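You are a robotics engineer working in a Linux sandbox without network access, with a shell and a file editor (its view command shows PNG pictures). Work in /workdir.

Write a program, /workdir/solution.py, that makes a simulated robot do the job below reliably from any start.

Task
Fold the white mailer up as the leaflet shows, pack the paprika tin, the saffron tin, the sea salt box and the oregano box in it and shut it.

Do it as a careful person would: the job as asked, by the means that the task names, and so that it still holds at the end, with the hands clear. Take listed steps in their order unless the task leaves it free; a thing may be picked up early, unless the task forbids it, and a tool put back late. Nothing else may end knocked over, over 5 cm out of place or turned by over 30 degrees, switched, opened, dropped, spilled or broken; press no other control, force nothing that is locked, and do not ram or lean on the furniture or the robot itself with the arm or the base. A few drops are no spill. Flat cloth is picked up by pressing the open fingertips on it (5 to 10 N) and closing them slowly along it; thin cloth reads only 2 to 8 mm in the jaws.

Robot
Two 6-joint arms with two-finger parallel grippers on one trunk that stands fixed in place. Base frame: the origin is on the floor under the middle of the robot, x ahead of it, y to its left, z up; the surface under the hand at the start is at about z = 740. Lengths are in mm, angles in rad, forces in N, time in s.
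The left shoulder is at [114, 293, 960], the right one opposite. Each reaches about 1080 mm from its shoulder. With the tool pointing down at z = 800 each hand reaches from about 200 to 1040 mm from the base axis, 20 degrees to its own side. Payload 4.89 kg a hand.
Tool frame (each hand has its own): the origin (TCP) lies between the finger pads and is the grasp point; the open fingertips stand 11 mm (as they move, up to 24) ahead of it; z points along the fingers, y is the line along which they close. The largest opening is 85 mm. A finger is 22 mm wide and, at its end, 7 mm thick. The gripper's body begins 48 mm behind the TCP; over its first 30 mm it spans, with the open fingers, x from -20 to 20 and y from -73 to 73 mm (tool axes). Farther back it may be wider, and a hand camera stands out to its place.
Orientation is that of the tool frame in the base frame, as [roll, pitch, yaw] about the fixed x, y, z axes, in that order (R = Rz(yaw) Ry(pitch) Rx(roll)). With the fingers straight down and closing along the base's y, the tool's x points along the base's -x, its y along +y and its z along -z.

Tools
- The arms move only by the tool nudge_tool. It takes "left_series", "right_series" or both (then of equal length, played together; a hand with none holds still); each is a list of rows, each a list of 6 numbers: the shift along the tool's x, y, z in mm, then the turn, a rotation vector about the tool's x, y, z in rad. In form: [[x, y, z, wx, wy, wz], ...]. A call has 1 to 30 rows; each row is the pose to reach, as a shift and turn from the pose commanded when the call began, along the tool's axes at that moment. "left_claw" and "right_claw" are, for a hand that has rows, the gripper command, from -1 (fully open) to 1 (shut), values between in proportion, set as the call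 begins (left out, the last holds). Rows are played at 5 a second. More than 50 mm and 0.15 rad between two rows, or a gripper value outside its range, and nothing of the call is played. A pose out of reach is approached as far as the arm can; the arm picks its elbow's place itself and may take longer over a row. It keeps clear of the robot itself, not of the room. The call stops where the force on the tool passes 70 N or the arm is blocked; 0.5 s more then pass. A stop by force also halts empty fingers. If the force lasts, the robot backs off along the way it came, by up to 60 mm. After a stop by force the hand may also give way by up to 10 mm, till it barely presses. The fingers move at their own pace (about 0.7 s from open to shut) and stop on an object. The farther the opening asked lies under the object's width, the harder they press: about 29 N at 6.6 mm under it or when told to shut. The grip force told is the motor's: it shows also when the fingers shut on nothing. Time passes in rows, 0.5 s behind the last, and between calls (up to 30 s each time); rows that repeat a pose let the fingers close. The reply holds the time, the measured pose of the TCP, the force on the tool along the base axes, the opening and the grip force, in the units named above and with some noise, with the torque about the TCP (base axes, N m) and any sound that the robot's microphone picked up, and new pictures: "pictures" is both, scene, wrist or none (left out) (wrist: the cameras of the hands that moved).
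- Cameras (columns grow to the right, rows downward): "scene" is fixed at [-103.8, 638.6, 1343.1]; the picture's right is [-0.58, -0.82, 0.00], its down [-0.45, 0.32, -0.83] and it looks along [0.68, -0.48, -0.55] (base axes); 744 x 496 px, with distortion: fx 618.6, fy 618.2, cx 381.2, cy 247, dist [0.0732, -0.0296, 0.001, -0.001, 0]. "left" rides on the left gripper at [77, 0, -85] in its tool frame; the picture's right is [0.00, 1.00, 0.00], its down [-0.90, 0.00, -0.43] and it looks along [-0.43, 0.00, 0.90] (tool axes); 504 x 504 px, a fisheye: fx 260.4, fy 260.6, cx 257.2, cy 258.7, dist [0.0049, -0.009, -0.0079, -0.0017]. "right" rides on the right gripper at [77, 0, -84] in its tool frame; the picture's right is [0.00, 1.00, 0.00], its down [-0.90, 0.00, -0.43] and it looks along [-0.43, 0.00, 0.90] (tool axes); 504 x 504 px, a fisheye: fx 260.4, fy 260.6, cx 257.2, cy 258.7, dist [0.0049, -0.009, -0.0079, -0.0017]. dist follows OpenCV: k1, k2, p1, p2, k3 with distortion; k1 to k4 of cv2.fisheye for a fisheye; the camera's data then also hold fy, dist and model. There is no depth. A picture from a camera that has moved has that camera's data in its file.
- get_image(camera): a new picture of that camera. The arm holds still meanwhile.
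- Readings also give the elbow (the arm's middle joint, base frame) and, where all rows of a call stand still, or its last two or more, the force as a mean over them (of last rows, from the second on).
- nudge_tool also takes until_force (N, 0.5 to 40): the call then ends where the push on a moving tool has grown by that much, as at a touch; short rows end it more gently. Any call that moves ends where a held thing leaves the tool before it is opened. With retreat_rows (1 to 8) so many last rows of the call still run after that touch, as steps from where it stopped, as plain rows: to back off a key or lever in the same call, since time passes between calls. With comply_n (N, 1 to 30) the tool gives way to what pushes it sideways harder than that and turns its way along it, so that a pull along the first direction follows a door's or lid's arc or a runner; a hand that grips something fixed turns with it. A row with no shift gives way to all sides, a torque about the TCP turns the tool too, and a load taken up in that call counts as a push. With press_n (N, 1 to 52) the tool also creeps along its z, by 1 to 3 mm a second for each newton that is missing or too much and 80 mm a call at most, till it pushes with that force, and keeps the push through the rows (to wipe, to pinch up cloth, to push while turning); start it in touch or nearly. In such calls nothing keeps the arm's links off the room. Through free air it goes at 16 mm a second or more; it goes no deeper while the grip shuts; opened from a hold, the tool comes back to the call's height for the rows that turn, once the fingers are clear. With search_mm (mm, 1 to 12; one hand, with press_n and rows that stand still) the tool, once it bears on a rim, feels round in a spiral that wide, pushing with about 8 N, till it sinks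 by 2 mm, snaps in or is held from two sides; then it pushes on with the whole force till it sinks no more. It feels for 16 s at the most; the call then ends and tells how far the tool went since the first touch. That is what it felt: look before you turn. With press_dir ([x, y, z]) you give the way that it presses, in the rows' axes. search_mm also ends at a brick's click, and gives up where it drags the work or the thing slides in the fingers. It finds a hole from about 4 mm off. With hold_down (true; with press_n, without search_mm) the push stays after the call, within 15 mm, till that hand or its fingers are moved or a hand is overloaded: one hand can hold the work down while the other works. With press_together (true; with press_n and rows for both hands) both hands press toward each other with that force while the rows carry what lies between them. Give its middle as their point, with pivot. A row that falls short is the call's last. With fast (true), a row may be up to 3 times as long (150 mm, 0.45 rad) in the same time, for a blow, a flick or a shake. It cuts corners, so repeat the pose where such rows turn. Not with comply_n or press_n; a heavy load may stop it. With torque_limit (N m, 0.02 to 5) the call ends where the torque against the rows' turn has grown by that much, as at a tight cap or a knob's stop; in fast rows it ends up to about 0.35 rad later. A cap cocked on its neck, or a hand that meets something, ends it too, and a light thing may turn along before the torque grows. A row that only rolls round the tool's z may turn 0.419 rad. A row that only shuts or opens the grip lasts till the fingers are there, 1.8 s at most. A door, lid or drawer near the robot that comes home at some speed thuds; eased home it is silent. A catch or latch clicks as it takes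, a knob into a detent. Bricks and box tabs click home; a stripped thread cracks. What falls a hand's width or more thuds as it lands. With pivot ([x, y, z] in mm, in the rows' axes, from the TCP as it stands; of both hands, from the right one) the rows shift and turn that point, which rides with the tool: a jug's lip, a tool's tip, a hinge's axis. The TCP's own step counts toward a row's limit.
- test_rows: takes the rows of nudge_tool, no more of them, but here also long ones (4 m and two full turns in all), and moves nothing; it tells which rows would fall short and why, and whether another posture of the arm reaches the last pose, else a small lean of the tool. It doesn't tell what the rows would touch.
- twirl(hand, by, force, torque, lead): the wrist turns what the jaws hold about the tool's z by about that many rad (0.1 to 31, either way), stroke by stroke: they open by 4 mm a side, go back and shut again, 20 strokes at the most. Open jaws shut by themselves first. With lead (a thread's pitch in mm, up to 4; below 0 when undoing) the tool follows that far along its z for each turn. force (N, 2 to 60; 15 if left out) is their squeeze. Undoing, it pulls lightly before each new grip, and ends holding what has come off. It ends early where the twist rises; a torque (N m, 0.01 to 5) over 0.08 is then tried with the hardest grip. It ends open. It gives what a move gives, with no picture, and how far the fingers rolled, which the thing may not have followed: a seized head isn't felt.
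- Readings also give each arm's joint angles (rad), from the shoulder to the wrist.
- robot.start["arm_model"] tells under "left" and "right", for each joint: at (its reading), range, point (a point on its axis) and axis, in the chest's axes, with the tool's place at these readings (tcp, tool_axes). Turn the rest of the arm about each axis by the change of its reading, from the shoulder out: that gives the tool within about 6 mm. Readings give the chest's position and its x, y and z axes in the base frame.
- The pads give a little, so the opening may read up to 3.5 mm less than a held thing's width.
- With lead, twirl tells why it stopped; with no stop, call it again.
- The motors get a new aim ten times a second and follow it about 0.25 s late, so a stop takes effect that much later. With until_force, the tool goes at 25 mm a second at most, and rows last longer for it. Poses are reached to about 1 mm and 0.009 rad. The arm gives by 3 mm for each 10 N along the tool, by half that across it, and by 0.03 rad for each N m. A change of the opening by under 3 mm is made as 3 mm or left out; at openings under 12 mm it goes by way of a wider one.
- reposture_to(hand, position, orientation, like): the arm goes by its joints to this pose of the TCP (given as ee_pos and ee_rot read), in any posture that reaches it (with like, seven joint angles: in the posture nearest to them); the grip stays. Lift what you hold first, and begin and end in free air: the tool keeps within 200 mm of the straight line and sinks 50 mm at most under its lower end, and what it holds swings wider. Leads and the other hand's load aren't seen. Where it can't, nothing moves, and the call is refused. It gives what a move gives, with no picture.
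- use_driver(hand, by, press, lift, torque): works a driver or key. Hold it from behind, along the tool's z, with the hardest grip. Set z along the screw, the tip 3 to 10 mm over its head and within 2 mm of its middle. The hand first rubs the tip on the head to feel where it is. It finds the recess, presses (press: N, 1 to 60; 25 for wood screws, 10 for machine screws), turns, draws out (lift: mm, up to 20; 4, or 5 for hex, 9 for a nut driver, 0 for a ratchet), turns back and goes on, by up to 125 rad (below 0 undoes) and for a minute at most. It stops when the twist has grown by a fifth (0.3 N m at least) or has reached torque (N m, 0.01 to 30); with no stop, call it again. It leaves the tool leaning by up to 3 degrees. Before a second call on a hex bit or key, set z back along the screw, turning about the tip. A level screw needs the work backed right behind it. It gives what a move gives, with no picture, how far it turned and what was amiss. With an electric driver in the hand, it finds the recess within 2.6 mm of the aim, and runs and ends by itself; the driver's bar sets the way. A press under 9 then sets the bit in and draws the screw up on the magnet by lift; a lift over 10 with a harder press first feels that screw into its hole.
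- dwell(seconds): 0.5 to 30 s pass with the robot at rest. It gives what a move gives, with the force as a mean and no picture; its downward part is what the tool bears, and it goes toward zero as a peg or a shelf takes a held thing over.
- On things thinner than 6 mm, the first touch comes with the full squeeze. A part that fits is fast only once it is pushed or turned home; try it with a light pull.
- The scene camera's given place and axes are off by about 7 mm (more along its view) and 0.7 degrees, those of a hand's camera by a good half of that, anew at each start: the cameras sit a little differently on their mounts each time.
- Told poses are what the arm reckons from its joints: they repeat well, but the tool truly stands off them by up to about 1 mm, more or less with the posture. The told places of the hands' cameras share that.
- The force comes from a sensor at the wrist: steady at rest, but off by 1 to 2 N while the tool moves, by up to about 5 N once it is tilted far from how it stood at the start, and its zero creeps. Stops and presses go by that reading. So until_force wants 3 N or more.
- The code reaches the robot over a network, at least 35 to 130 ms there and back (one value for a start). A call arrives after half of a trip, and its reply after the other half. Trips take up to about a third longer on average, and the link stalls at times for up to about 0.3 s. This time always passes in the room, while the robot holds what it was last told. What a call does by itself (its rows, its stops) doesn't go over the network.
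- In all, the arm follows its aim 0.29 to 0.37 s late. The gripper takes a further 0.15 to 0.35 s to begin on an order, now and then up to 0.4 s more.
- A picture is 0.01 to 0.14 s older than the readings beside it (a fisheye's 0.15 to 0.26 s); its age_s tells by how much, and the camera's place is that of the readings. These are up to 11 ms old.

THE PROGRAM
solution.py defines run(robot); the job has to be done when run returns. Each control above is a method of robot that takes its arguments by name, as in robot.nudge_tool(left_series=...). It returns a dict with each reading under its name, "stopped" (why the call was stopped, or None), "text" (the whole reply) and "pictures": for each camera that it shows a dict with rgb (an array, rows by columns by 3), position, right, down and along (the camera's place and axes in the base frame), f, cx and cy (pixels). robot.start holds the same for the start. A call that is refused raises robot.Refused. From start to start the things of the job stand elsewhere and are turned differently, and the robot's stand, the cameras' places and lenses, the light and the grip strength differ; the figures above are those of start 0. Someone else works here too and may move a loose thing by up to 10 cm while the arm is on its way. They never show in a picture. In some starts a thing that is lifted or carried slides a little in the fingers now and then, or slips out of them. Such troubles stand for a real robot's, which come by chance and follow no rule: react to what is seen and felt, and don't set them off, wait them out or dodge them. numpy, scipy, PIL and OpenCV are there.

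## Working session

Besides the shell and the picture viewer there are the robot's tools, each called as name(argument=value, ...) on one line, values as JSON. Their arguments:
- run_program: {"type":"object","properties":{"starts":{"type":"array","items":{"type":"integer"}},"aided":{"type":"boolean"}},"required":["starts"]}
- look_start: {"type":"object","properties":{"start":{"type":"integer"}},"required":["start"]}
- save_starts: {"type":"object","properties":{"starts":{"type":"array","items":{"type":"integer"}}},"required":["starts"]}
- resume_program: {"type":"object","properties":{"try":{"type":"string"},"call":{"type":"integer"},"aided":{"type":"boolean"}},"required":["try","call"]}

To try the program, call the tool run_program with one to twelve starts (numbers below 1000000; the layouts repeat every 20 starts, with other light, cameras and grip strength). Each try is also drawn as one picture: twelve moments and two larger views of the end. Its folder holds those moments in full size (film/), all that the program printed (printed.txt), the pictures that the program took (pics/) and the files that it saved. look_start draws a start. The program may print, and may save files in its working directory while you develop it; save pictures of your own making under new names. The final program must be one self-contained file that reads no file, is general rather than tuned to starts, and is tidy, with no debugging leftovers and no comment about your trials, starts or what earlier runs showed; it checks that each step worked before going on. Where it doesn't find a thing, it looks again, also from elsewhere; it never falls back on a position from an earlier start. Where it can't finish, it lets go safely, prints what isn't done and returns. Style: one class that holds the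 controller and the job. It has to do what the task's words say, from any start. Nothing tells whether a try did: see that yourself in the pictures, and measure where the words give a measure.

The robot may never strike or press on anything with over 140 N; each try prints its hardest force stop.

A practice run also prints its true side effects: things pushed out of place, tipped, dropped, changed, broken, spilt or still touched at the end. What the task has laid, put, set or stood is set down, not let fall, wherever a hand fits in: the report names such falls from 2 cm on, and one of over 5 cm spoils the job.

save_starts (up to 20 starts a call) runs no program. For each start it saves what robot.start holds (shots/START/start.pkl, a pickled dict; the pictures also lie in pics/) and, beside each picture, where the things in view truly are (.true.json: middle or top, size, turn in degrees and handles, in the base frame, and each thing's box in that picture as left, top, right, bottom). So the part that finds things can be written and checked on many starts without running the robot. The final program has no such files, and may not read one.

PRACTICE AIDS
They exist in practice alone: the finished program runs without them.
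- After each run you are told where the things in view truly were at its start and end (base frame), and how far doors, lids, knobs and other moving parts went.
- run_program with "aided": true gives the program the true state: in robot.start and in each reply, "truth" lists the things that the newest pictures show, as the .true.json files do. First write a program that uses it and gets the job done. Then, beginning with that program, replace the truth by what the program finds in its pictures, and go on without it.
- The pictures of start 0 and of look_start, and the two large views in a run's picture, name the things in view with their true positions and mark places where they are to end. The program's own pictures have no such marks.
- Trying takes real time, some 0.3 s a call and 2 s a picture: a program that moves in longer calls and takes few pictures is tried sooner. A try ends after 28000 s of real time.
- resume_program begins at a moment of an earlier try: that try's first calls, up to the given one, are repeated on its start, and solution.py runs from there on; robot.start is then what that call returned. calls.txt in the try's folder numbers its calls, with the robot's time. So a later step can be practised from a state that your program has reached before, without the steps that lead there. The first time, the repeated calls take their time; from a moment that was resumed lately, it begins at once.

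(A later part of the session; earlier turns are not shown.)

View /workdir/v/b.png

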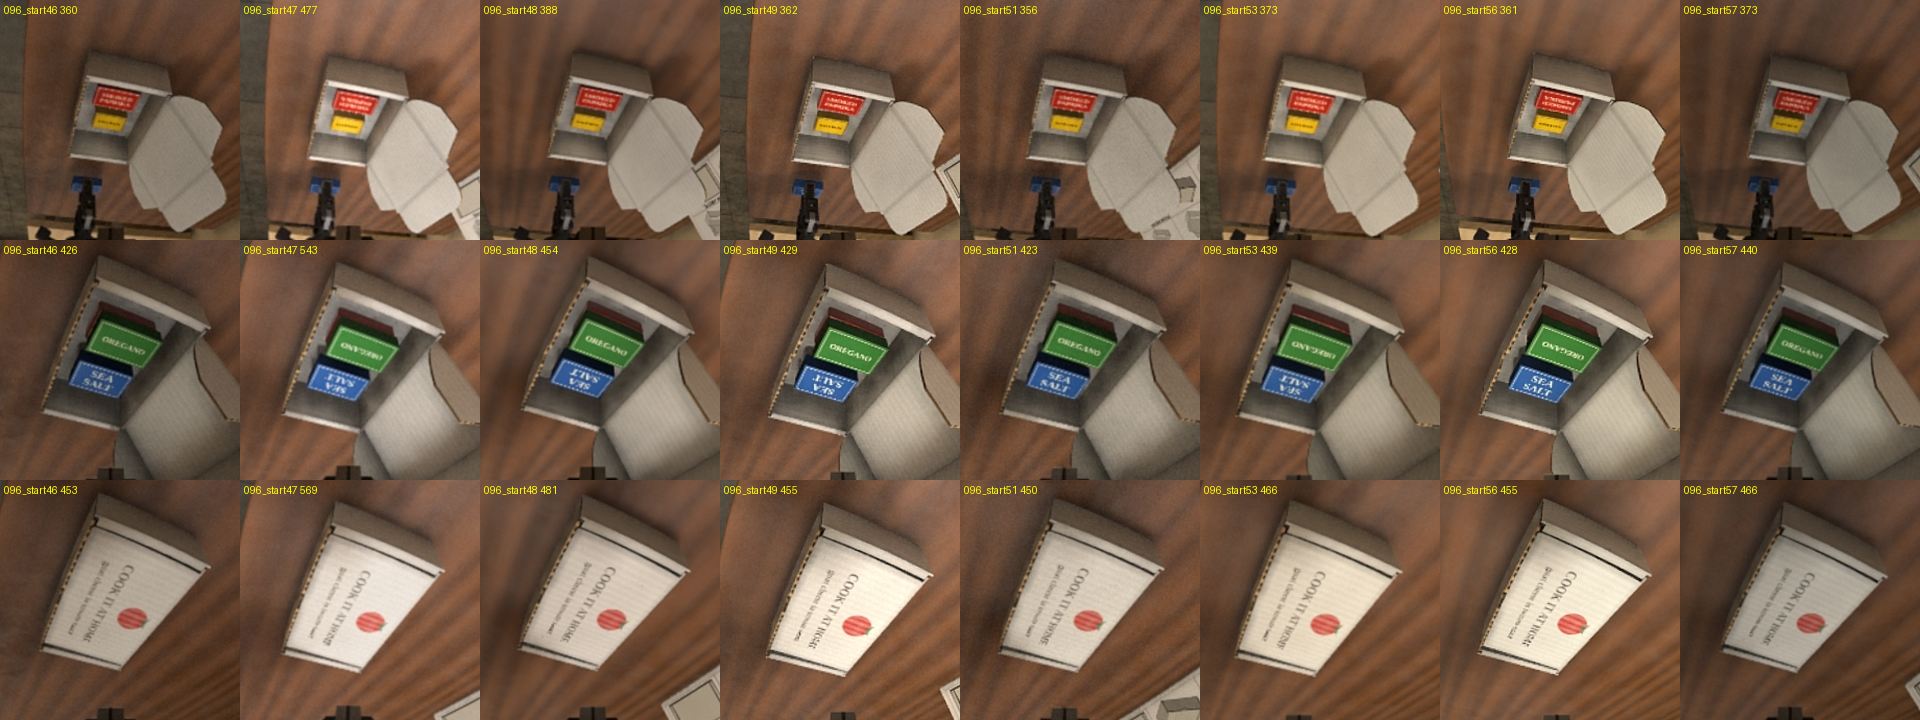

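View /workdir/runs/096_start47/film.png

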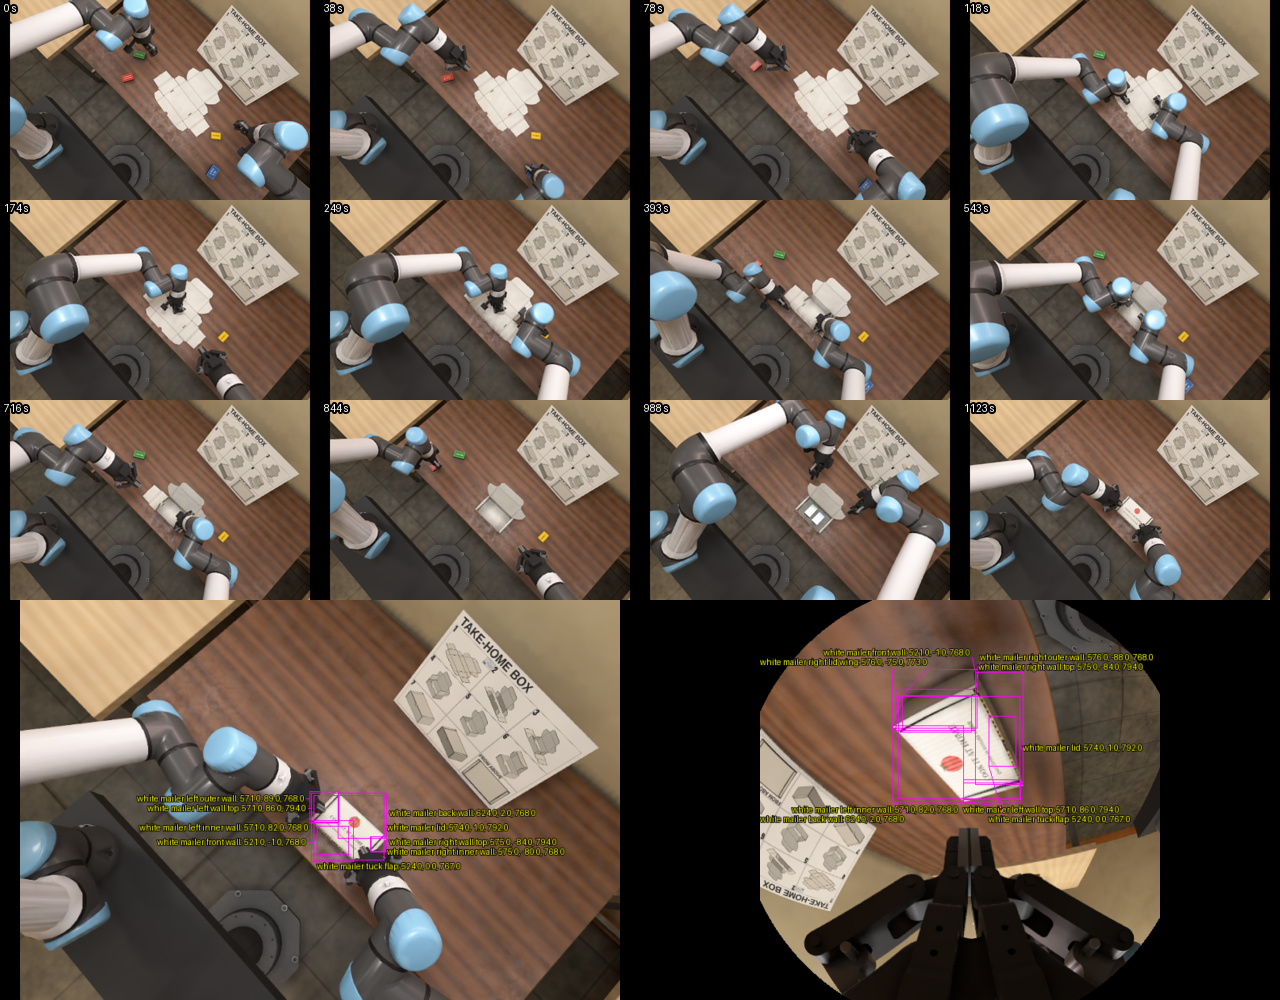

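```bash
cd /workdir && sed -n 1020,1330p solution.py
```

```text
            raise Trouble('no table was felt beside the mailer')
        start, lead = self.pose(hand)[0] - out * 6 - UP * 0.3, preload * 0.3
        self.move(hand, [(start + out * 5, tool), (start - out * lead, tool)], step=3, rest=2)
        for _ in range(5):
            missing = preload - (self.force(hand) - idle) @ out
            if -2.5 < missing < 1.5:
                break
            more = np.clip(missing * 0.35, -3, 3)
            lead += more
            self.shift(hand, -out * more, step=2, rest=2)
        crept = (self.tip(hand) - start) @ out
        hinge = start + out * (crept - length)

        def at(a):
            radius = length - lead - crept - preload / 10 * min(1, a / 20)      # makes up for what the blank gives
            return hinge + out * (radius * cos(a) + CARD / 2 * sin(a)) + UP * radius * sin(a), tool

        rises = np.r_[1, 2.5, 4.5, 7, 10, np.arange(14, np.radians(angle) * length, 6)]
        self.move(hand, [at(a) for a in np.r_[np.degrees(rises / length), angle]], rest=2)
        self.move(hand, (hinge + out * (length + 8) + UP * length * 0.6, tool), step=6)
        self.nudge_box(*out[:2] * crept)

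    def push_over(self, hand, pivot, out, length, angle, twice=False):
        """Gets a fingertip under a lifted panel and folds it well past upright, so that it springs back to standing."""
        pivot, out = vec(*pivot, 0.5), vec(*out, 0)
        tool = down(np.degrees(np.arctan2(out[0], -out[1])))

        def at(a):
            if a > 90:
                reach, z = (length - 11) * cos(a), (length - 11) * sin(a) - CARD * cos(a)
            else:
                radius = length - np.interp(a, (50, 85), (2, 0))
                reach, z = radius * cos(a), max(0, radius * sin(a) - 11)
            return pivot + out * (11 + reach + CARD / 2 * sin(a)) + UP * z, tool

        beside = pivot + out * (length + 15)
        way = [(beside + UP * z, tool) for z in (max(self.pose(hand)[0][2], 30), 3)]
        self.move(hand, way + [at(a) for a in steps(12, angle, 6)], 0, rest=20 if twice else 2)
        if twice:
            self.move(hand, [at(a) for a in np.r_[steps(angle, 95, 6), steps(95, angle, 6)]], rest=20)
        way = [at(a) for a in steps(angle, 0.58 * angle - 15, 6)]
        self.move(hand, way + [(way[-1][0] + out * 8 + UP * 70, tool)])

    def stand_up(self, name, pivot, out, length, preload, angle, enough, twice=False):
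        for harder in (1, 1.2, 1.4, 1.2):
            if self.angles[name] < 15:
                self.prise(RIGHT, pivot, out, length, preload * harder, 50)
            self.push_over(RIGHT, pivot, out, length, angle, twice)
            self.look([RIGHT], {name: 0.58 * angle}, {name: (0, 92)})
            if self.angles[name] > enough:
                return
        raise Trouble(f'a panel would not stand up: {name}')

    def fold_front(self):
        self.pin_blank()
        self.stand_up('front', (12, -51.5), (0, -1), 53.2, 20, 135, 66, twice=True)

    def crank_back(self):
        """Pinches the back wall's raised ear and turns the wall up by it."""
        ear = ('back ear', RIGHT)
        wall0, ear0 = self.angles['back'], self.angles[ear]
        ear_course = ((20, 90, 135), (ear0, 0, -12)) if wall0 < 20 else ((wall0, 135), (ear0, -12))
        tool = axes((-cos(40), -sin(40), 0), UP)

        def at(wall, back=0):
            swing = np.interp(wall, *ear_course)
            return on_panel(ear, {'back': wall, ear: swing}, vec(106, 76, CARD / 2) - tool[:, 2] * back, tool)

        self.move(RIGHT, [at(wall0, 90), at(wall0, 50)], 22)
        self.move(RIGHT, at(wall0), step=12)
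        self.grip(RIGHT, 0, rest=5)
        self.move(RIGHT, [at(a) for a in steps(wall0, 134, 6)], rest=20)
        self.move(RIGHT, [at(a) for a in np.r_[steps(134, 95, 6), steps(95, 134, 6)]], rest=20)
        self.move(RIGHT, [at(a) for a in steps(134, 82, 6)])
        self.grip(RIGHT, 22)
        self.move(RIGHT, [at(82, 60), at(82, 130)])

    def fold_back(self):
        ear = ('back ear', RIGHT)
        if self.angles['back'] < 20 and self.angles[ear] < 50:
            self.pin_blank()
            self.stand_up(ear, (85, 72), (1, 0), 47.6, 8, 130, 50)
        self.hold(LEFT, (-15, -28, 4), down(0, -10, 0), 30)
        self.crank_back()
        self.look([RIGHT], {'back': 73, 'lid': -29, ear: 8}, {'back': (0, 90), 'lid': (-50, 2), ear: (0, 72)})
        require(self.angles['back'] > 60, 'the back wall does not stand')

    def hold_floor(self, hand, force=30):
        if -hand in self.holding:
            self.stand_aside(-hand)
        self.hold(hand, (hand * 35, -4, 6), down(hand * 90, hand * 18), force)

    def stand_aside(self, hand):
        self.release(hand, 60)
        self.stand_by(hand)

    def turn_ear(self, s, wall):
        """Pushes an ear in and far past square, so that it springs back to about square."""
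        name, side, rest = (wall + ' ear', s), 1 if wall == 'back' else -1, self.angles[wall]

        def at(a, gap=0):
            tool = down(0, s * np.interp(a, (0, 150), (45, 25)), np.interp(a, (20, 110), (0, -18 * (side > 0))))
            spot = s * np.interp(a, (0, 80, 152), (119, 111, 126)), side * np.interp(a, (0, 80), (71, 67)), 0
            point, panel = on_panel(name, {wall: np.interp(a, (0, 60), (rest, 86)), name: a}, spot)
            away = -panel[:, 2]
            return point + away * (gap + 11 * abs(away @ tool[:, 0]) + 7 * abs(away @ tool[:, 1])), tool

        point, tool = at(0, 14)
        offsets = (s * 55, -side * 20, 110), (s * 45, 0, 60), (s * 25, 0, 0), (0, 0, 0)
        self.move(s, [(point + offset, tool) for offset in offsets], 0)
        self.move(s, [at(a) for a in np.linspace(0, 152, 16)], rest=8)
        way = [at(a, 8) for a in range(142, 69, -10)]
        self.move(s, way + [(way[-1][0] + (s * 35, 0, 50), way[-1][1])])

    def fold_ears(self, s):
        ears = [('back ear', s), ('front ear', s)]
        self.hold_floor(-s)
        self.turn_ear(s, 'back')
        self.turn_ear(s, 'front')
        self.look([s], dict.fromkeys(ears, 79), dict.fromkeys(ears, (0, 100)))
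        require(all(self.angles[ear] > 62 for ear in ears), 'an ear does not stay in')

    @staticmethod
    def jaws(s, u, z, lean, width):
        """The pose of open jaws at a side wall that puts the outer finger's tip at (u, z)."""
        return vec(s * (u - width / 2 * cos(lean)), 0, z + width / 2 * sin(lean)), down(0, s * lean)

    def lift_side(self, s):
        """Lifts the end of a side strip, gets a finger under it and creases it so that it stays half up."""
        outer, top, inner = ('outer', s), ('top', s), ('inner', s)

        def at(a):
            return self.jaws(s, 88.3 + 97.5 * cos(a), CARD / 2 + 97.5 * sin(a), 50, 44)

        def end_height():
            return on_panel(inner, self.angles, (s * 199.6, 0, 0))[0][2]

        self.hold_floor(-s)
        for preload in (11, 13, 15, 9, 13):
            if end_height() < 7.5:
                self.prise(s, (s * 144.6, 0), (s, 0), 57.7, preload, 45)
                self.shift(s, (s * 10, 0, 60))
                self.look([s], {inner: 10, top: 3}, {inner: (0, 28)})
            if end_height() >= 7.5 and self.angles[outer] <= 30:
                self.move(s, [self.jaws(s, u, z, 50, 44) for u, z in ((230, 130), (222, 40), (212, 6.5))], 44)
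                self.move(s, self.jaws(s, 186, 6.5, 50, 44), step=5)
                self.move(s, [at(a) for a in steps(0, 100, 6)], rest=8)
                self.move(s, [at(a) for a in steps(100, 55, 10)] + [self.jaws(s, 215, z, 50, 44) for z in (90, 150)])
                self.look([s], {outer: 43, top: 1, inner: 15}, {outer: (0, 60)})
            if self.angles[outer] > 30:
                self.loose.discard(inner)
                return
        raise Trouble('the side strip would not lift')

    def draw_walls(self):
        """Squeezes the left ears together, which pulls front and back wall upright, and holds the box down by them."""
        tool = down(-90)
        if LEFT in self.holding:
            self.stand_aside(LEFT)
        self.look([LEFT])
        self.move(LEFT, [(vec(-110, 0, 140), tool), (vec(-90, 0, 90), tool), (vec(-90, 0, 63), tool)], 60, rest=2)
        require(self.lower(LEFT, 16, step=1), 'the left ears were not felt')
        for width in (50, 40, 30):
            self.press(LEFT, 7, rest=3)
            self.move(LEFT, (vec(-90, 0, self.pose(LEFT)[0][2] - 3.5), tool), width, rest=3)
        self.press(LEFT, 16, hold_down=True)
        self.holding[LEFT] = 'ears'
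        walls, rise = ('front', 'back'), 7.5
        for _ in range(3):                  # leaning in, the walls would catch the inner wall as it rolls over
            self.shift(LEFT, UP * rise, 37, rest=4)
            self.look([RIGHT], dict.fromkeys(walls, 88), dict.fromkeys(walls, (66, 94)))
            angles = [self.angles[wall] for wall in walls]
            if 86 < min(angles) and max(angles) < 89.8:
                return
            rise = np.clip(0.8 * (np.mean(angles) - 88), -3, 3)
        raise Trouble('front and back wall are not upright')

    def roll_side(self, s):
        """Raises the outer wall against the ears, rolls the inner wall over them and squeezes its tab to the slot."""
        def at(a, width):
            radius = np.interp(a, (40, 90), (92, 87))
            return self.jaws(s, 91.3 + radius * cos(a) + width / 2, radius * sin(a) - 1.65 - width * 0.866, 60, width)

        point, tool = at(21, 28)
        self.move(s, [(point + offset, tool) for offset in ((s * 30, 0, 140), (s * 30, 0, 0), (0, 0, 0))], 28)
        self.move(s, [at(a, 28) for a in steps(21, 60, 7)])
        self.move(s, [at(a, 44) for a in steps(60, 90, 7)], 44)
        self.move(s, [self.jaws(s, 90.3, 46, lean, 44) for lean in (60, 45)], step=6)
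        for width in (36, 28):
            self.move(s, self.jaws(s, 90.3, 46, 45, width), width, rest=3)
        self.move(s, [self.jaws(s, 90.3, z, lean, 28) for z, lean in ((46, 30), (44, 15), (40, 5), (33, 0))], step=4)
        self.move(s, [self.jaws(s, 90.3, z, 0, 34) for z in (25, 6)], 34, step=4, rest=2)
        for _ in range(8):
            width = self.opening(s)
            if width < 11:
                break
            self.move(s, self.jaws(s, 90, 6, 0, max(9.5, width - 5)), max(0, width - 7), rest=3)
        self.grip(s, 14, rest=5)
        self.grip(s, 34)
        self.move(s, (vec(s * 85, 0, 72), down()), step=15)

    def seat_side(self, s, clicks):
        """Presses the wall's top down, which takes its tab home. Tells whether the top is then at its proper height."""
        self.grip(s, 0)
        if self.opening(s) > 3:
            self.grip(s, 70)
            raise Trouble('the side wall has sprung open')
        self.move(s, (vec(s * 82, 0, 62), down()))
        if self.lower(s, 12, step=1):
            for force in (18, 32):
                self.press(s, force, rest=8)
                if self.clicks > clicks:
                    break
        level = abs(self.tip(s)[2] - 55) < 1.3
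        self.release(s, 60)
        return level

    def lock_side(self, s):
        outer, top, inner, ears = ('outer', s), ('top', s), ('inner', s), [('front ear', s), ('back ear', s)]
        if self.angles[outer] <= 30:
            self.lift_side(s)
        locked = {outer: 89.5, top: 94.5, inner: 84.6, **dict.fromkeys(ears + ['front', 'back'], 89.4)}
        before = {name: self.angles[name] for name in locked}
        sprung = [{**before, outer: a, top: b, inner: c}
                  for a in range(10, 70, 5) for b, c in ((57, 30), (57, 50), (30, 80), (1, 15))]
        clicks = self.clicks
        if s == RIGHT:
            self.draw_walls()
        else:
            self.hold_floor(RIGHT, 25)
        self.roll_side(s)
        level = self.seat_side(s, clicks)
        self.stand_aside(-s)
        self.look([s], locked, cases=sprung)
        home = self.clicks > clicks or level and self.retrying
        require(self.angles[outer] > 82 and home, 'the tab did not click home')
        self.angles.update(locked)
        self.loose -= set(locked)

    # ------------------------------------------------------------------ packing

    def bring_over(self, hand, u):
        """Carries a thing low around the open lid and lifts it over the side wall. Tells whether it is still held."""
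        tip, tool = self.pose(hand)
        way = [(vec(hand * max(hand * tip[0], 225), *tip[1:]), tool)] if tip[1] > 0 else []
        if not self.carry(hand, way + [(vec(hand * 225, 0, tip[2]), down())]):
            return False
        self.glance(-hand)
        over = GRIP_HEIGHT + 69
        way = (hand * 165, 0, tip[2]), (hand * 135, 0, over), (u, 0, over)
        return self.carry(hand, [(vec(*point), down()) for point in way])

    def put_in(self, hand, name):
        """Sets the held thing down in its place, and looks where it lies."""
        _, width, _, u, layer = THINGS[name]
        level = CARD + LAYER * layer
        held = self.level_of(name) or self.bring_over(hand, u)
        if held and self.carry(hand, [(vec(u, 0, self.pose(hand)[0][2]), down())], step=10):
            self.set_down(hand, width, level)
        else:
            self.let_go(hand, width + 6)
            self.shift(hand, UP * 120)
        seen = self.inspect(hand, name, to_table(self.box, (u, 0, 115)), down(self.box[2]), level)
        if seen is None:
            self.find(name)
        else:
            self.things[name] = seen

    def in_place(self, name):
        """Whether a thing lies in its half of the mailer, out of the way of the lid's wing and flap."""
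        length, width, _, u, _ = THINGS[name]
        corners = [(a * width / 2, b * length / 2, 0) for a in (-1, 1) for b in (-1, 1)]
        corners = from_table(self.box, to_table(self.things[name], corners)) * np.sign(u)
        return -3 < corners[:, 0].min() and corners[:, 0].max() < 72 and abs(corners[:, 1]).max() < 44

    def pack(self, name):
        for _ in range(8):
            hand, was_inside = self.hand_for(name), self.level_of(name)
            self.stand_by(-hand)
            if self.free_grip(name, anyhow=False) is None:
                self.park(name, self.around_tray(self.box))
            elif self.pick(hand, name):
                self.put_in(hand, name)
            if self.in_place(name) or was_inside and self.level_of(name):       # one try at setting it right will do
                self.packed.append(name)
                return
        raise Trouble(f'the {name} could not be packed')

    # ------------------------------------------------------------------ shutting

    def crease_wings(self):
        """Pinches both wings and turns them in, then squeezes each against the lid so that it stays square."""
        lid = dict(self.angles)
        now = {s: lid['wing', s] for s in HANDS}

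        def tool(s, slant):
            return axes((-s * cos(slant), -sin(slant), 0), (0, 0, s))

        def pinch(s, a, back=0):
            point = vec(s * 104, 166, CARD / 2) - tool(s, 80)[:, 2] * back
            return on_panel(('wing', s), {**lid, ('wing', s): a}, point, tool(s, 80))

        def astride(s, u, lift, v=160):
            return on_panel('lid', lid, (s * u, v, CARD / 2 + lift), tool(s, 55))

        def both(way, width=None, **options):
            self.play({s: way(s) for s in HANDS}, width, **options)

        both(lambda s: [(vec(s * 130, 50, 240), down(s * 90)), pinch(s, now[s], 60)], 24)
        both(lambda s: pinch(s, now[s]), step=12)
        both(lambda s: pinch(s, now[s]), 0, rest=5)
```

```bash
cd /workdir && sed -n 1440,1517p solution.py; ls runs/096_start47/pics/*.png | xargs -n1 basename | tr '\n' ' '; echo; sed -n 150,340p runs/096_start47/calls.txt | cut -c1-170
```

```text
        ajar = [{'lid': lid, 'flap': 100} for lid in (66, 70, 74, 78)]
        sprung = [{'lid': lid, 'flap': flap} for lid in range(-30, 64, 4) for flap in (45, 60, 100)]
        self.look(HANDS, {'lid': 91, 'flap': 88}, cases=ajar + sprung)

    def shut(self):
        if self.retrying:
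            self.look_at_lid()
        if self.angles['lid'] > 64:         # the flap is behind the front wall already
            self.move(LEFT, [(vec(0, -30, z), down(-90)) for z in (140, 100)], 0)
            self.lower(LEFT, 45, force=8, step=4)
            home = self.press_home()
        else:
            home = self.tuck()
        self.look_at_lid()
        require(home and self.angles['lid'] > 83, 'the flap did not go in')


    # ------------------------------------------------------------------ the job

    def retire(self):
        """Sets down what is held, lets go of the mailer and lifts both hands clear."""
        for hand in sorted(HANDS, key=lambda hand: hand in self.holding):
            try:
                self.take_measured(hand)
                if hand == self.laden:
                    self.set_down(hand, self.opening(hand))
                if hand in self.holding:
                    self.release(hand)
                tip, tool = self.pose(hand)
                if tip[2] < 200:
                    self.grip(hand, min(85, self.opening(hand) + 12))
                    back = tip - tool[:, 2] * 50
                    self.move(hand, [(back, tool), (vec(*back[:2], max(back[2], 220)), tool)], step=15, roughly=True)
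            except Trouble as trouble:
                print(f'The {NAME[hand]} hand could not be lifted clear: {trouble}.')

    def plan(self):
        """The steps in their order: name, action, and the creases that it may leave at any angle if it breaks off."""
        plan = [('finding the blank', self.survey, None), ('making room', self.make_room, []),
                ('the front wall', self.fold_front, ['front']),
                ('the back wall', self.fold_back, ['back', 'lid', ('back ear', RIGHT)])]
        for s in (RIGHT, LEFT):
            plan += [(f'the {NAME[s]} ears', partial(self.fold_ears, s), [('back ear', s), ('front ear', s)])]
        for s, walls in ((RIGHT, ['front', 'back']), (LEFT, [])):
            outer, top, inner = ('outer', s), ('top', s), ('inner', s)
            plan += [(f'the {NAME[s]} side strip', partial(self.lift_side, s), [outer, inner]),
                     (f'the {NAME[s]} side wall', partial(self.lock_side, s), walls + [outer, top, inner])]
        plan += [(f'packing the {name}', partial(self.pack, name), []) for name in THINGS]
        return plan + [("the lid's wings", self.fold_wings, [('wing', s) for s in HANDS]),
                       ('the tuck flap', self.fold_flap, ['lid', 'flap']),
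                       ('shutting the lid', self.shut, None)]

    def attempt(self, name, action, creases):
        """Does one step and tells whether it is done. After trouble it lets go, looks anew and tries again."""
        for number in range(4):
            self.retrying = number > 0
            try:
                if self.retrying and creases is not None:
                    self.look(HANDS, scans={crease: (-50 if crease == 'lid' else 0, 100) for crease in creases})
                action()
                return True
            except (Trouble, ValueError) as trouble:
                print(f'Trouble with {name}: {trouble}.')
                self.retire()
        return False

    def work(self):
        plan = self.plan()
        for number, step in enumerate(plan):
            if not self.attempt(*step):
                print(f'Not done: {", ".join(step[0] for step in plan[number:])}.')
                return
        print('The mailer is folded, packed and shut.')


def run(robot):
    MailerJob(robot).work()
000_left.png 000_right.png 000_scene.png 002_left.png 003_right.png 005_left.png 006_right.png 009_left.png 010_right.png 013_left.png 014_right.png 016_left.png 017_right.png 020_left.png 021_right.png 027_right.png 043_left.png 059_right.png 072_left.png 073_right.png 087_left.png 088_right.png 102_left.png 103_right.png 112_left.png 113_right.png 132_left.png 133_right.png 144_left.png 145_right.png 153_left.png 154_right.png 168_left.png 169_right.png 177_left.png 178_right.png 188_left.png 189_right.png 198_left.png 199_right.png 208_left.png 209_right.png 218_left.png 219_right.png 228_left.png 229_right.png 236_left.png 237_right.png 241_left.png 242_right.png 255_left.png 256_right.png 284_left.png 285_right.png 289_left.png 290_right.png 293_left.png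 294_right.png 306_left.png 307_right.png 310_left.png 311_right.png 315_left.png 316_right.png 323_left.png 324_right.png 326_left.png 327_right.png 340_left.png 341_right.png 367_left.png 368_right.png 375_left.png 376_right.png 384_left.png 385_right.png 392_left.png 393_right.png 419_left.png 420_right.png 424_left.png 434_left.png 440_right.png 448_left.png 452_right.png 459_left.png 467_right.png 471_right.png 477_left.png 486_right.png 490_left.png 496_right.png 504_left.png 506_left.png 507_right.png 524_left.png 525_right.png 531_left.png 532_right.png 543_left.png 544_right.png 550_left.png 551_right.png 557_left.png 558_right.png 569_left.png 570_right.png 
150 351.0 s nudge_tool
151 354.6 s nudge_tool
152 354.7 s get_image
153 354.9 s get_image
154 359.3 s nudge_tool
155 362.2 s nudge_tool
156 365.4 s nudge_tool
157 368.8 s nudge_tool
158 371.2 s nudge_tool
159 373.7 s nudge_tool
160 376.1 s nudge_tool
161 376.2 s get_image
162 376.4 s get_image
163 381.0 s nudge_tool
164 387.4 s nudge_tool
165 390.5 s nudge_tool
166 393.5 s nudge_tool
167 399.0 s nudge_tool
168 402.2 s nudge_tool
169 405.7 s nudge_tool
170 405.9 s get_image
171 406.0 s get_image
172 410.8 s nudge_tool
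173 413.8 s nudge_tool
174 417.0 s nudge_tool
175 420.3 s nudge_tool
176 422.6 s nudge_tool
177 425.2 s nudge_tool
178 427.5 s nudge_tool
179 427.7 s get_image
180 427.9 s get_image
181 431.5 s nudge_tool
182 434.1 s nudge_tool
183 436.1 s nudge_tool
184 439.7 s nudge_tool
185 441.7 s nudge_tool
186 444.1 s nudge_tool
187 446.8 s nudge_tool
188 446.9 s get_image
189 447.1 s get_image
190 452.3 s nudge_tool
191 454.4 s nudge_tool
192 460.3 s nudge_tool
193 463.5 s nudge_tool
194 467.0 s nudge_tool
195 467.1 s get_image
196 467.5 s get_image
197 471.0 s nudge_tool
198 473.9 s nudge_tool
199 476.3 s nudge_tool
200 476.4 s get_image
201 476.6 s get_image
202 480.0 s nudge_tool
203 483.5 s nudge_tool
204 485.1 s nudge_tool
205 486.6 s nudge_tool
206 488.1 s nudge_tool
207 489.6 s nudge_tool
208 491.2 s nudge_tool
209 492.7 s nudge_tool
210 494.9 s nudge_tool
211 497.2 s nudge_tool
212 498.7 s nudge_tool
213 498.9 s get_image
214 499.0 s get_image
215 505.2 s nudge_tool
216 507.3 s nudge_tool
217 509.3 s nudge_tool
218 511.6 s nudge_tool
219 513.2 s nudge_tool
220 514.7 s nudge_tool
221 516.4 s nudge_tool
222 519.3 s nudge_tool
223 522.7 s nudge_tool
224 524.2 s nudge_tool
225 525.7 s nudge_tool
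226 527.3 s nudge_tool
227 528.8 s nudge_tool
228 530.8 s nudge_tool
229 532.5 s nudge_tool
230 534.5 s nudge_tool
231 536.8 s nudge_tool
232 538.0 s nudge_tool
233 540.0 s nudge_tool
234 542.6 s nudge_tool
235 545.2 s nudge_tool
236 547.7 s nudge_tool
237 550.3 s nudge_tool
238 552.9 s nudge_tool
239 556.4 s nudge_tool
240 556.6 s get_image
241 556.8 s get_image
242 563.1 s nudge_tool
243 565.0 s nudge_tool
244 567.3 s nudge_tool
245 567.5 s get_image
246 567.6 s get_image
247 575.7 s nudge_tool
248 575.9 s get_image
249 576.1 s get_image
250 579.6 s nudge_tool
251 583.5 s nudge_tool
252 585.0 s nudge_tool
253 586.5 s nudge_tool
254 588.1 s nudge_tool
255 589.6 s nudge_tool
256 591.2 s nudge_tool
257 592.8 s nudge_tool
258 594.9 s nudge_tool
259 596.7 s nudge_tool
260 598.2 s nudge_tool
261 598.3 s get_image
262 598.7 s get_image
263 601.7 s nudge_tool
264 603.2 s nudge_tool
265 603.4 s get_image
266 603.5 s get_image
267 606.4 s nudge_tool
268 607.9 s nudge_tool
269 608.1 s get_image
270 608.3 s get_image
271 611.7 s nudge_tool
272 613.6 s nudge_tool
273 615.8 s nudge_tool
274 617.5 s nudge_tool
275 620.4 s nudge_tool
276 622.9 s nudge_tool
277 623.1 s get_image
278 623.3 s get_image
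279 632.8 s nudge_tool
280 633.0 s get_image
281 633.1 s get_image
282 636.5 s nudge_tool
283 640.2 s nudge_tool
284 641.8 s nudge_tool
285 643.3 s nudge_tool
286 644.9 s nudge_tool
287 646.4 s nudge_tool
288 648.0 s nudge_tool
289 649.5 s nudge_tool
290 651.7 s nudge_tool
291 653.4 s nudge_tool
292 655.0 s nudge_tool
293 655.1 s get_image
294 655.2 s get_image
295 661.1 s nudge_tool
296 663.2 s nudge_tool
297 665.2 s nudge_tool
298 667.5 s nudge_tool
299 669.1 s nudge_tool
300 670.6 s nudge_tool
301 673.8 s nudge_tool
302 676.5 s nudge_tool
303 678.1 s nudge_tool
304 679.9 s nudge_tool
305 681.4 s nudge_tool
306 683.0 s nudge_tool
307 685.1 s nudge_tool
308 687.5 s nudge_tool
309 689.2 s nudge_tool
310 691.1 s nudge_tool
311 693.3 s nudge_tool
312 694.4 s nudge_tool
313 697.0 s nudge_tool
314 699.5 s nudge_tool
315 702.1 s nudge_tool
316 704.6 s nudge_tool
317 707.1 s nudge_tool
318 710.7 s nudge_tool
319 710.8 s get_image
320 711.0 s get_image
321 716.4 s nudge_tool
322 719.7 s nudge_tool
323 722.0 s nudge_tool
324 724.5 s nudge_tool
325 726.9 s nudge_tool
326 727.1 s get_image
327 727.2 s get_image
328 730.8 s nudge_tool
329 733.9 s nudge_tool
330 735.8 s nudge_tool
331 739.4 s nudge_tool
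332 741.3 s nudge_tool
333 743.7 s nudge_tool
334 746.5 s nudge_tool
335 746.6 s get_image
336 746.8 s get_image
337 751.7 s nudge_tool
338 753.9 s nudge_tool
339 759.6 s nudge_tool
340 762.8 s nudge_tool
```

```bash
cd /workdir && cat > v/chk4.py <<'E'
import sys,glob,os
from PIL import Image, ImageDraw
r=sys.argv[1]; names=sys.argv[2:]
S=400; C=5
R=(len(names)+C-1)//C
W=Image.new('RGB',(C*S,R*S))
for k,n in enumerate(names):
    im=Image.open(f'runs/{r}/pics/{n}.png').convert('RGB').crop((110,50,410,350)).resize((S,S),Image.LANCZOS); ImageDraw.Draw(im).text((4,4),r[4:]+' '+n,fill=(255,255,0)); W.paste(im,((k%C)*S,(k//C)*S))
W.save('v/b.png')
E
python3 v/chk4.py 096_start47 242_right 256_right 284_left 285_right 290_right 294_right 307_right 311_right 316_right 324_right 327_right 341_right 367_left 368_right 376_right; ls runs/095_start45/pics/*.png | xargs -n1 basename | tr '\n' ' '
```

```text
000_left.png 000_right.png 000_scene.png 002_left.png 003_right.png 005_left.png 006_right.png 009_left.png 010_right.png 013_left.png 014_right.png 016_left.png 017_right.png 020_left.png 021_right.png 027_left.png 043_right.png 059_left.png 072_left.png 073_right.png 087_left.png 088_right.png 097_left.png 098_right.png 117_left.png 118_right.png 132_left.png 133_right.png 141_left.png 142_right.png 156_left.png 157_right.png 165_left.png 166_right.png 176_left.png 177_right.png 186_left.png 187_right.png 196_left.png 197_right.png 206_left.png 207_right.png 216_left.png 217_right.png 224_left.png 225_right.png 229_left.png 230_right.png 243_left.png 244_right.png 247_left.png 248_right.png 251_left.png 252_right.png 260_left.png 261_right.png 263_left.png 264_right.png 277_left.png 278_right.png 281_left.png 282_right.png 286_left.png 287_right.png 313_left.png 314_right.png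 321_left.png 322_right.png 331_left.png 332_right.png 339_left.png 340_right.png 367_left.png 368_right.png 372_left.png 378_right.png 386_left.png 391_right.png 397_left.png 405_right.png 409_right.png 416_left.png 424_right.png 428_left.png 435_right.png 443_left.png 445_left.png 446_right.png 464_left.png 465_right.png 471_left.png 472_right.png 483_left.png 484_right.png 490_left.png 491_right.png 497_left.png 498_right.png 509_left.png 510_right.png 
```

View /workdir/v/b.png

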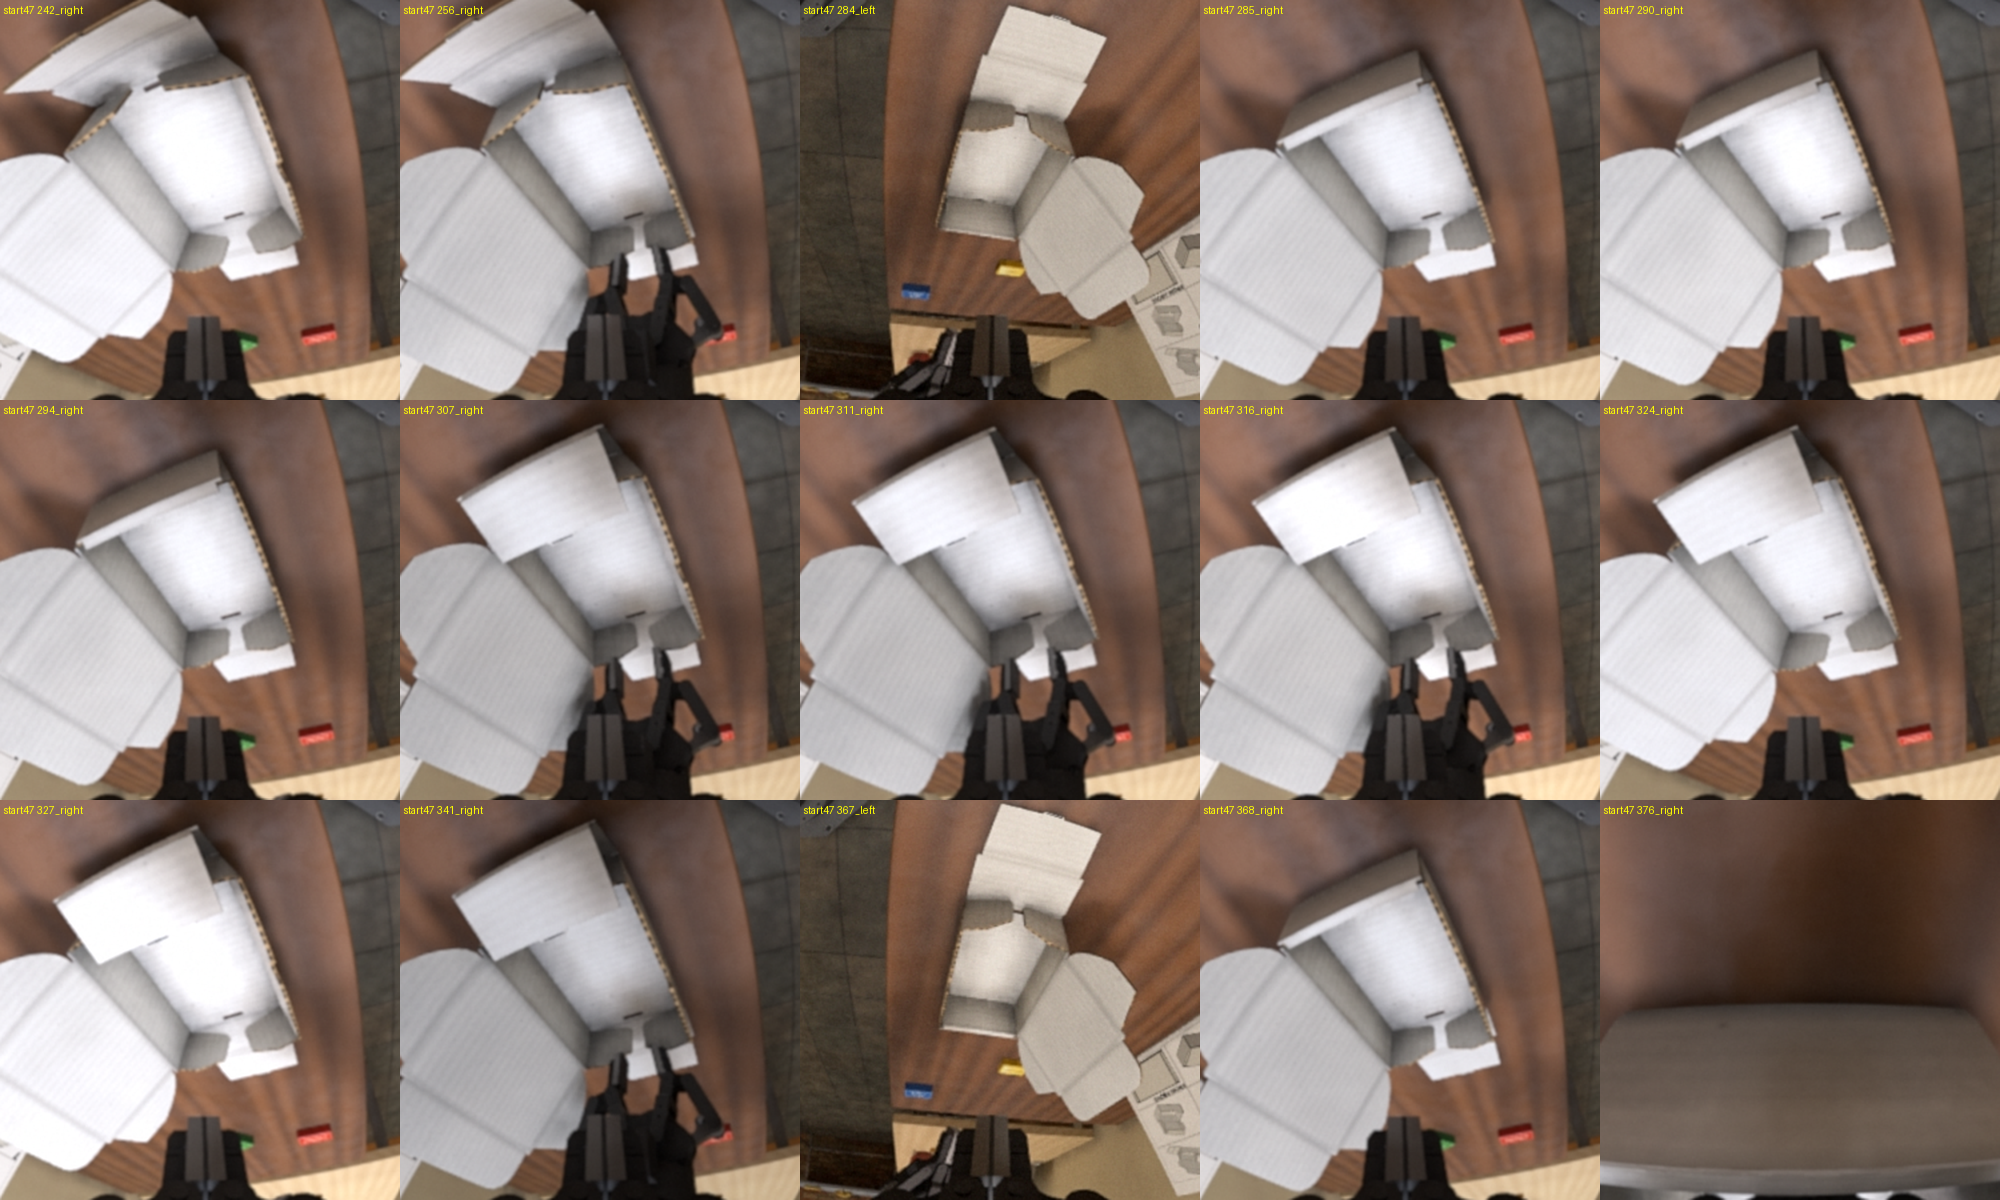

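```bash
cd /workdir && cat src/z_dev.py; cat mk2.sh mkfinal.sh; ls v/*.py | tr '\n' ' '
```

```text
import pickle, time, traceback
SH={'left inner wall':('inner',-1),'left wall top':('top',-1),'left outer wall':('outer',-1),'right inner wall':('inner',1),'right wall top':('top',1),'right outer wall':('outer',1),'front wall':'front','back wall':'back','lid':'lid','tuck flap':'flap','left front ear':('front ear',-1),'right front ear':('front ear',1),'left back ear':('back ear',-1),'right back ear':('back ear',1),'left lid wing':('wing',-1),'right lid wing':('wing',1)}
def short(n): return {'front':'F','back':'B','lid':'lid','flap':'T','floor':'fl'}[n] if isinstance(n,str) else 'LR'[n[1]>0]+{'inner':'i','top':'t','outer':'o','front ear':'Fe','back ear':'Be','wing':'w'}[n[0]]
class Spy:
    def __init__(s,robot): s.r=robot; s.start=robot.start; s.Refused=robot.Refused; s.T={}; s.n=0; s.fresh={}; s.note(robot.start)
    def note(s,rep):
        t=rep.get('truth')
        if t:
            for x in (t['things'] if isinstance(t,dict) else t): s.T[x['name']]=x; s.fresh[x['name']]=x
        return rep
    def __getattr__(s,k):
        def f(**kw):
            s.n+=1
            if k=='nudge_tool': s.fresh={}
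            return s.note(getattr(s.r,k)(**kw))
        return f
    def angles(s): return {SH[n[13:]]:x['now'] for n,x in s.fresh.items() if n[13:] in SH}
    def box(s):
        b=s.fresh.get('white mailer')
        if not b: return None
        A=[(0,0)];Q=[b['centre'][:2]]; ang=s.angles(); pl=fold(ang)
        for n,k in SH.items():
            if k not in ang: continue
            par,p,_,_=PANELS[k]; p=vec(*p,1.35)
            if k[0][-3:]=='ear': p[1]=78.4*(1 if k[0][0]=='b' else -1)
            if k[0]=='wing': p[1]=152
            q=par
            while q in ang: q=PANELS[q][0]
            if q!='floor': continue
            A.append((pl[par][0]@p+pl[par][1])[:2]); Q.append(s.fresh['white mailer '+n]['pivot'][:2])
        A=np.array(A,float);Q=np.array(Q,float); Q=np.c_[-Q[:,1],Q[:,0]]; a=A-A.mean(0); c=Q-Q.mean(0); y0=b['yaw']+90
        H=a.T@c+1e4*np.array([[cos(y0),sin(y0)],[0,0]]); y=np.degrees(np.arctan2(H[0,1]-H[1,0],H[0,0]+H[1,1]))
        return np.r_[Q.mean(0)-turn(UP,y)[:2,:2]@A.mean(0),y]
def pack_view(v): return {k:(x.astype(np.uint8) if k=='rgb' else x) for k,x in v.items() if k!='light'}
def unpack_view(v):
    v=dict(v); v['rgb']=v['rgb'].astype(np.float32); v['light']=cv2.GaussianBlur(v['rgb']@PALE,(0,0),.6); return v
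import os,builtins
def log(*a):
    with open('log.txt','a') as f: builtins.print(*a,file=f)
def print(*a):
    log(*a); builtins.print(*a)
class DevJob(MailerJob):
    trace=(); peek=()
    def __init__(s,robot):
        super().__init__(Spy(robot)); s.k=0; s.t0=time.time(); s.last=''
    STATE=('mount','white','box','angles','loose','things','packed','on_table','to_leaflet','width','tcp','tool','holding')
    def state(s): return pickle.loads(pickle.dumps({k:getattr(s,k) for k in s.STATE}))
    def mark(s,tag):
        log(f'== {tag} call {s.robot.n} t={s.reply["time_s"]:.0f} real={time.time()-s.t0:.0f}'); tag=='shut' and builtins.print('DONE'); pickle.dump(dict(s.state(),n=s.robot.n),open(f'state_{tag}.pkl','wb'))
    def restore(s,blob):
        import zlib,base64
        d=pickle.loads(zlib.decompress(base64.b64decode(blob))); s.robot.n=d.pop('n'); s.__dict__.update(d); return s
    def who(s): return '/'.join(f.name for f in traceback.extract_stack()[:-2] if f.name in MailerJob.__dict__ and f.name not in('look','move','measure','work','attempt','play'))[-28:]
    def measure(s,views,scans=None,cases=()):
        st=s.state(); ok=super().measure(views,scans,cases); A=s.robot.angles(); b=s.robot.box(); s.k+=1
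        pickle.dump(dict(st,on_table=None,to_leaflet=None,views=[pack_view(v) for v in views],scans=scans,cases=cases,A=A,tb=b,who=s.who()),open(f'm{s.robot.n:03d}.pkl','wb'))
        o=f'{s.robot.n} {s.who()} q={s.agreement(views):.2f} box={s.box[0]:.0f},{s.box[1]:.0f},{s.box[2]:.0f}'
        if b is not None and max(abs(s.box-b)*[1,1,2])>1.2: o+=' ERR'+str(np.round(s.box-b,1))
        new={}
        for n in PANELS:
            if n in s.loose or n in A and abs(A[n]-s.angles[n])>3:
                new[n]=round(s.angles[n]); bad=n in A and abs(A[n]-s.angles[n])>3
                if bad or abs(new[n]-getattr(s,'old',{}).get(n,0))>2: o+=f' {short(n)}={new[n]}'+(f'({A[n]:.0f})' if bad else '')
        s.old=new
        loud=not ok or s.agreement(views)<.65 or b is not None and max(abs(s.box-b)*[1,1,2])>2.6 or any(abs(A[n]-s.angles[n])>(5 if n in (scans or {}) or n=='lid' else 14) for n in A)
        (print if loud else log)(o); return ok
    def pick(s,hand,name,*a,**k):
        r=super().pick(hand,name,*a,**k); (log if r else print)(s.robot.n,s.who(),'pick',name,r,np.round(s.things[name]),round(s.opening(hand),1)); return r
    def map_table(s,views):
        pickle.dump(dict(views=[pack_view(v) for v in views],T=s.robot.T,box=s.box,mount=s.mount,white=s.white),open('survey.pkl','wb')); super().map_table(views)
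    def spot(s,views,around=None,level=0.0):
        r=super().spot(views,around,level)
        pickle.dump(dict(views=[pack_view(v) for v in views],around=around,level=level,T=s.robot.fresh,box=s.box,mount=s.mount,white=s.white,angles=s.angles),open(f's{s.robot.n:03d}.pkl','wb')); return r
    def slide(s,path):
        super().slide(path); log(s.robot.n,'slide',np.round(path[0]),np.round(path[-1]),'moved' if s.box is path[-1] else 'ABORTED')
    def seat_side(s,h,c):
        r=super().seat_side(h,c); (log if r else print)(s.robot.n,'seat level',r); return r
    def in_place(s,name):
        r=super().in_place(name); t=s.robot.fresh.get(name); (log if r else print)(s.robot.n,'packed',name,r,np.round(from_table(s.box,(*s.things[name][:2],0))[:2]),round(s.things[name][2]-s.box[2]),t and (np.round(from_table(s.box,s.from_base(t['centre'],True))),round(t['yaw']))); return r
    def play(s,ways,*a,**k):
        r=super().play(ways,*a,**k); stop=s.reply['stopped']
        if stop and 'as much as was asked' not in stop: (log if 'roll_side' in s.who() and 'held thing' in stop else print)(s.robot.n,s.who(),'STOP',stop[:100])
        for l in s.reply['text'].split('\n'):
            if l.startswith('heard') or 'short' in l or 'click' in l: (log if 'click' in l else print)(s.robot.n,s.who(),l[:150])
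        if any(w in s.who() for w in s.trace):
            if s.peek: s.robot.get_image(camera=NAME[list(ways)[0]])
            print('  ',s.robot.n,s.who()[-14:],*[f"{NAME[h][0]} {','.join(f'{x:.1f}' for x in s.tip(h))} F {','.join(f'{x:.1f}' for x in s.force(h))} w{s.opening(h):.0f}" for h in ways],*[f'{short(n)}={v:.0f}' for n,v in s.robot.angles().items() if short(n) in s.peek])
        for h in ways:
            e=np.linalg.norm(s.measured(h)[0]-s.tcp[h]); f=s.force(h)
            if (e>7 and 'release' not in s.who()) or np.linalg.norm(f)>(48 if 'press_n' in k else 26): print(s.robot.n,s.who(),'OFF',NAME[h],round(e,1),np.round(s.tip(h)),np.round(f))
        return r
    def retire(s):
        print('  at',s.robot.n,[l[:200] for l in s.reply['text'].split('\n') if 'reach' in l],traceback.format_exc()[-400:] if 'ValueError' in traceback.format_exc() else '')
        for c in ('scene','left','right'): s.robot.get_image(camera=c)
        log({short(k):round(v) for k,v in s.robot.angles().items()}); super().retire()
    def stages(s,first=None,last=None):
        S=s.plan(); N='survey room front back earsR earsL stripR lockR stripL lockL p1 p2 p3 p4 wings flap shut'.split()
        try:
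            for n,f in list(zip(N,S))[N.index(first or N[0]):N.index(last or N[-1])+1]:
                if not s.attempt(*f): print('FAILED',n); return
                s.mark(n)
        except Exception as e:
            print('CRASHED',s.robot.n,traceback.format_exc()[-700:])
#!/bin/bash
cd /workdir; cat src/[a-y]_*.py src/z_dev.py > lib.py; cat lib.py - > solution.py
#!/bin/bash
cd /workdir; (cat src/[a-y]_*.py; printf '\n\ndef run(robot):\n    MailerJob(robot).work()\n') > solution.py
v/chk.py v/chk2.py v/chk3.py v/chk4.py v/ed.py v/exp.py v/exp2.py v/exp3.py v/off.py v/r.py v/t1.py v/t2.py v/t25.py v/t3.py v/t4.py 
```

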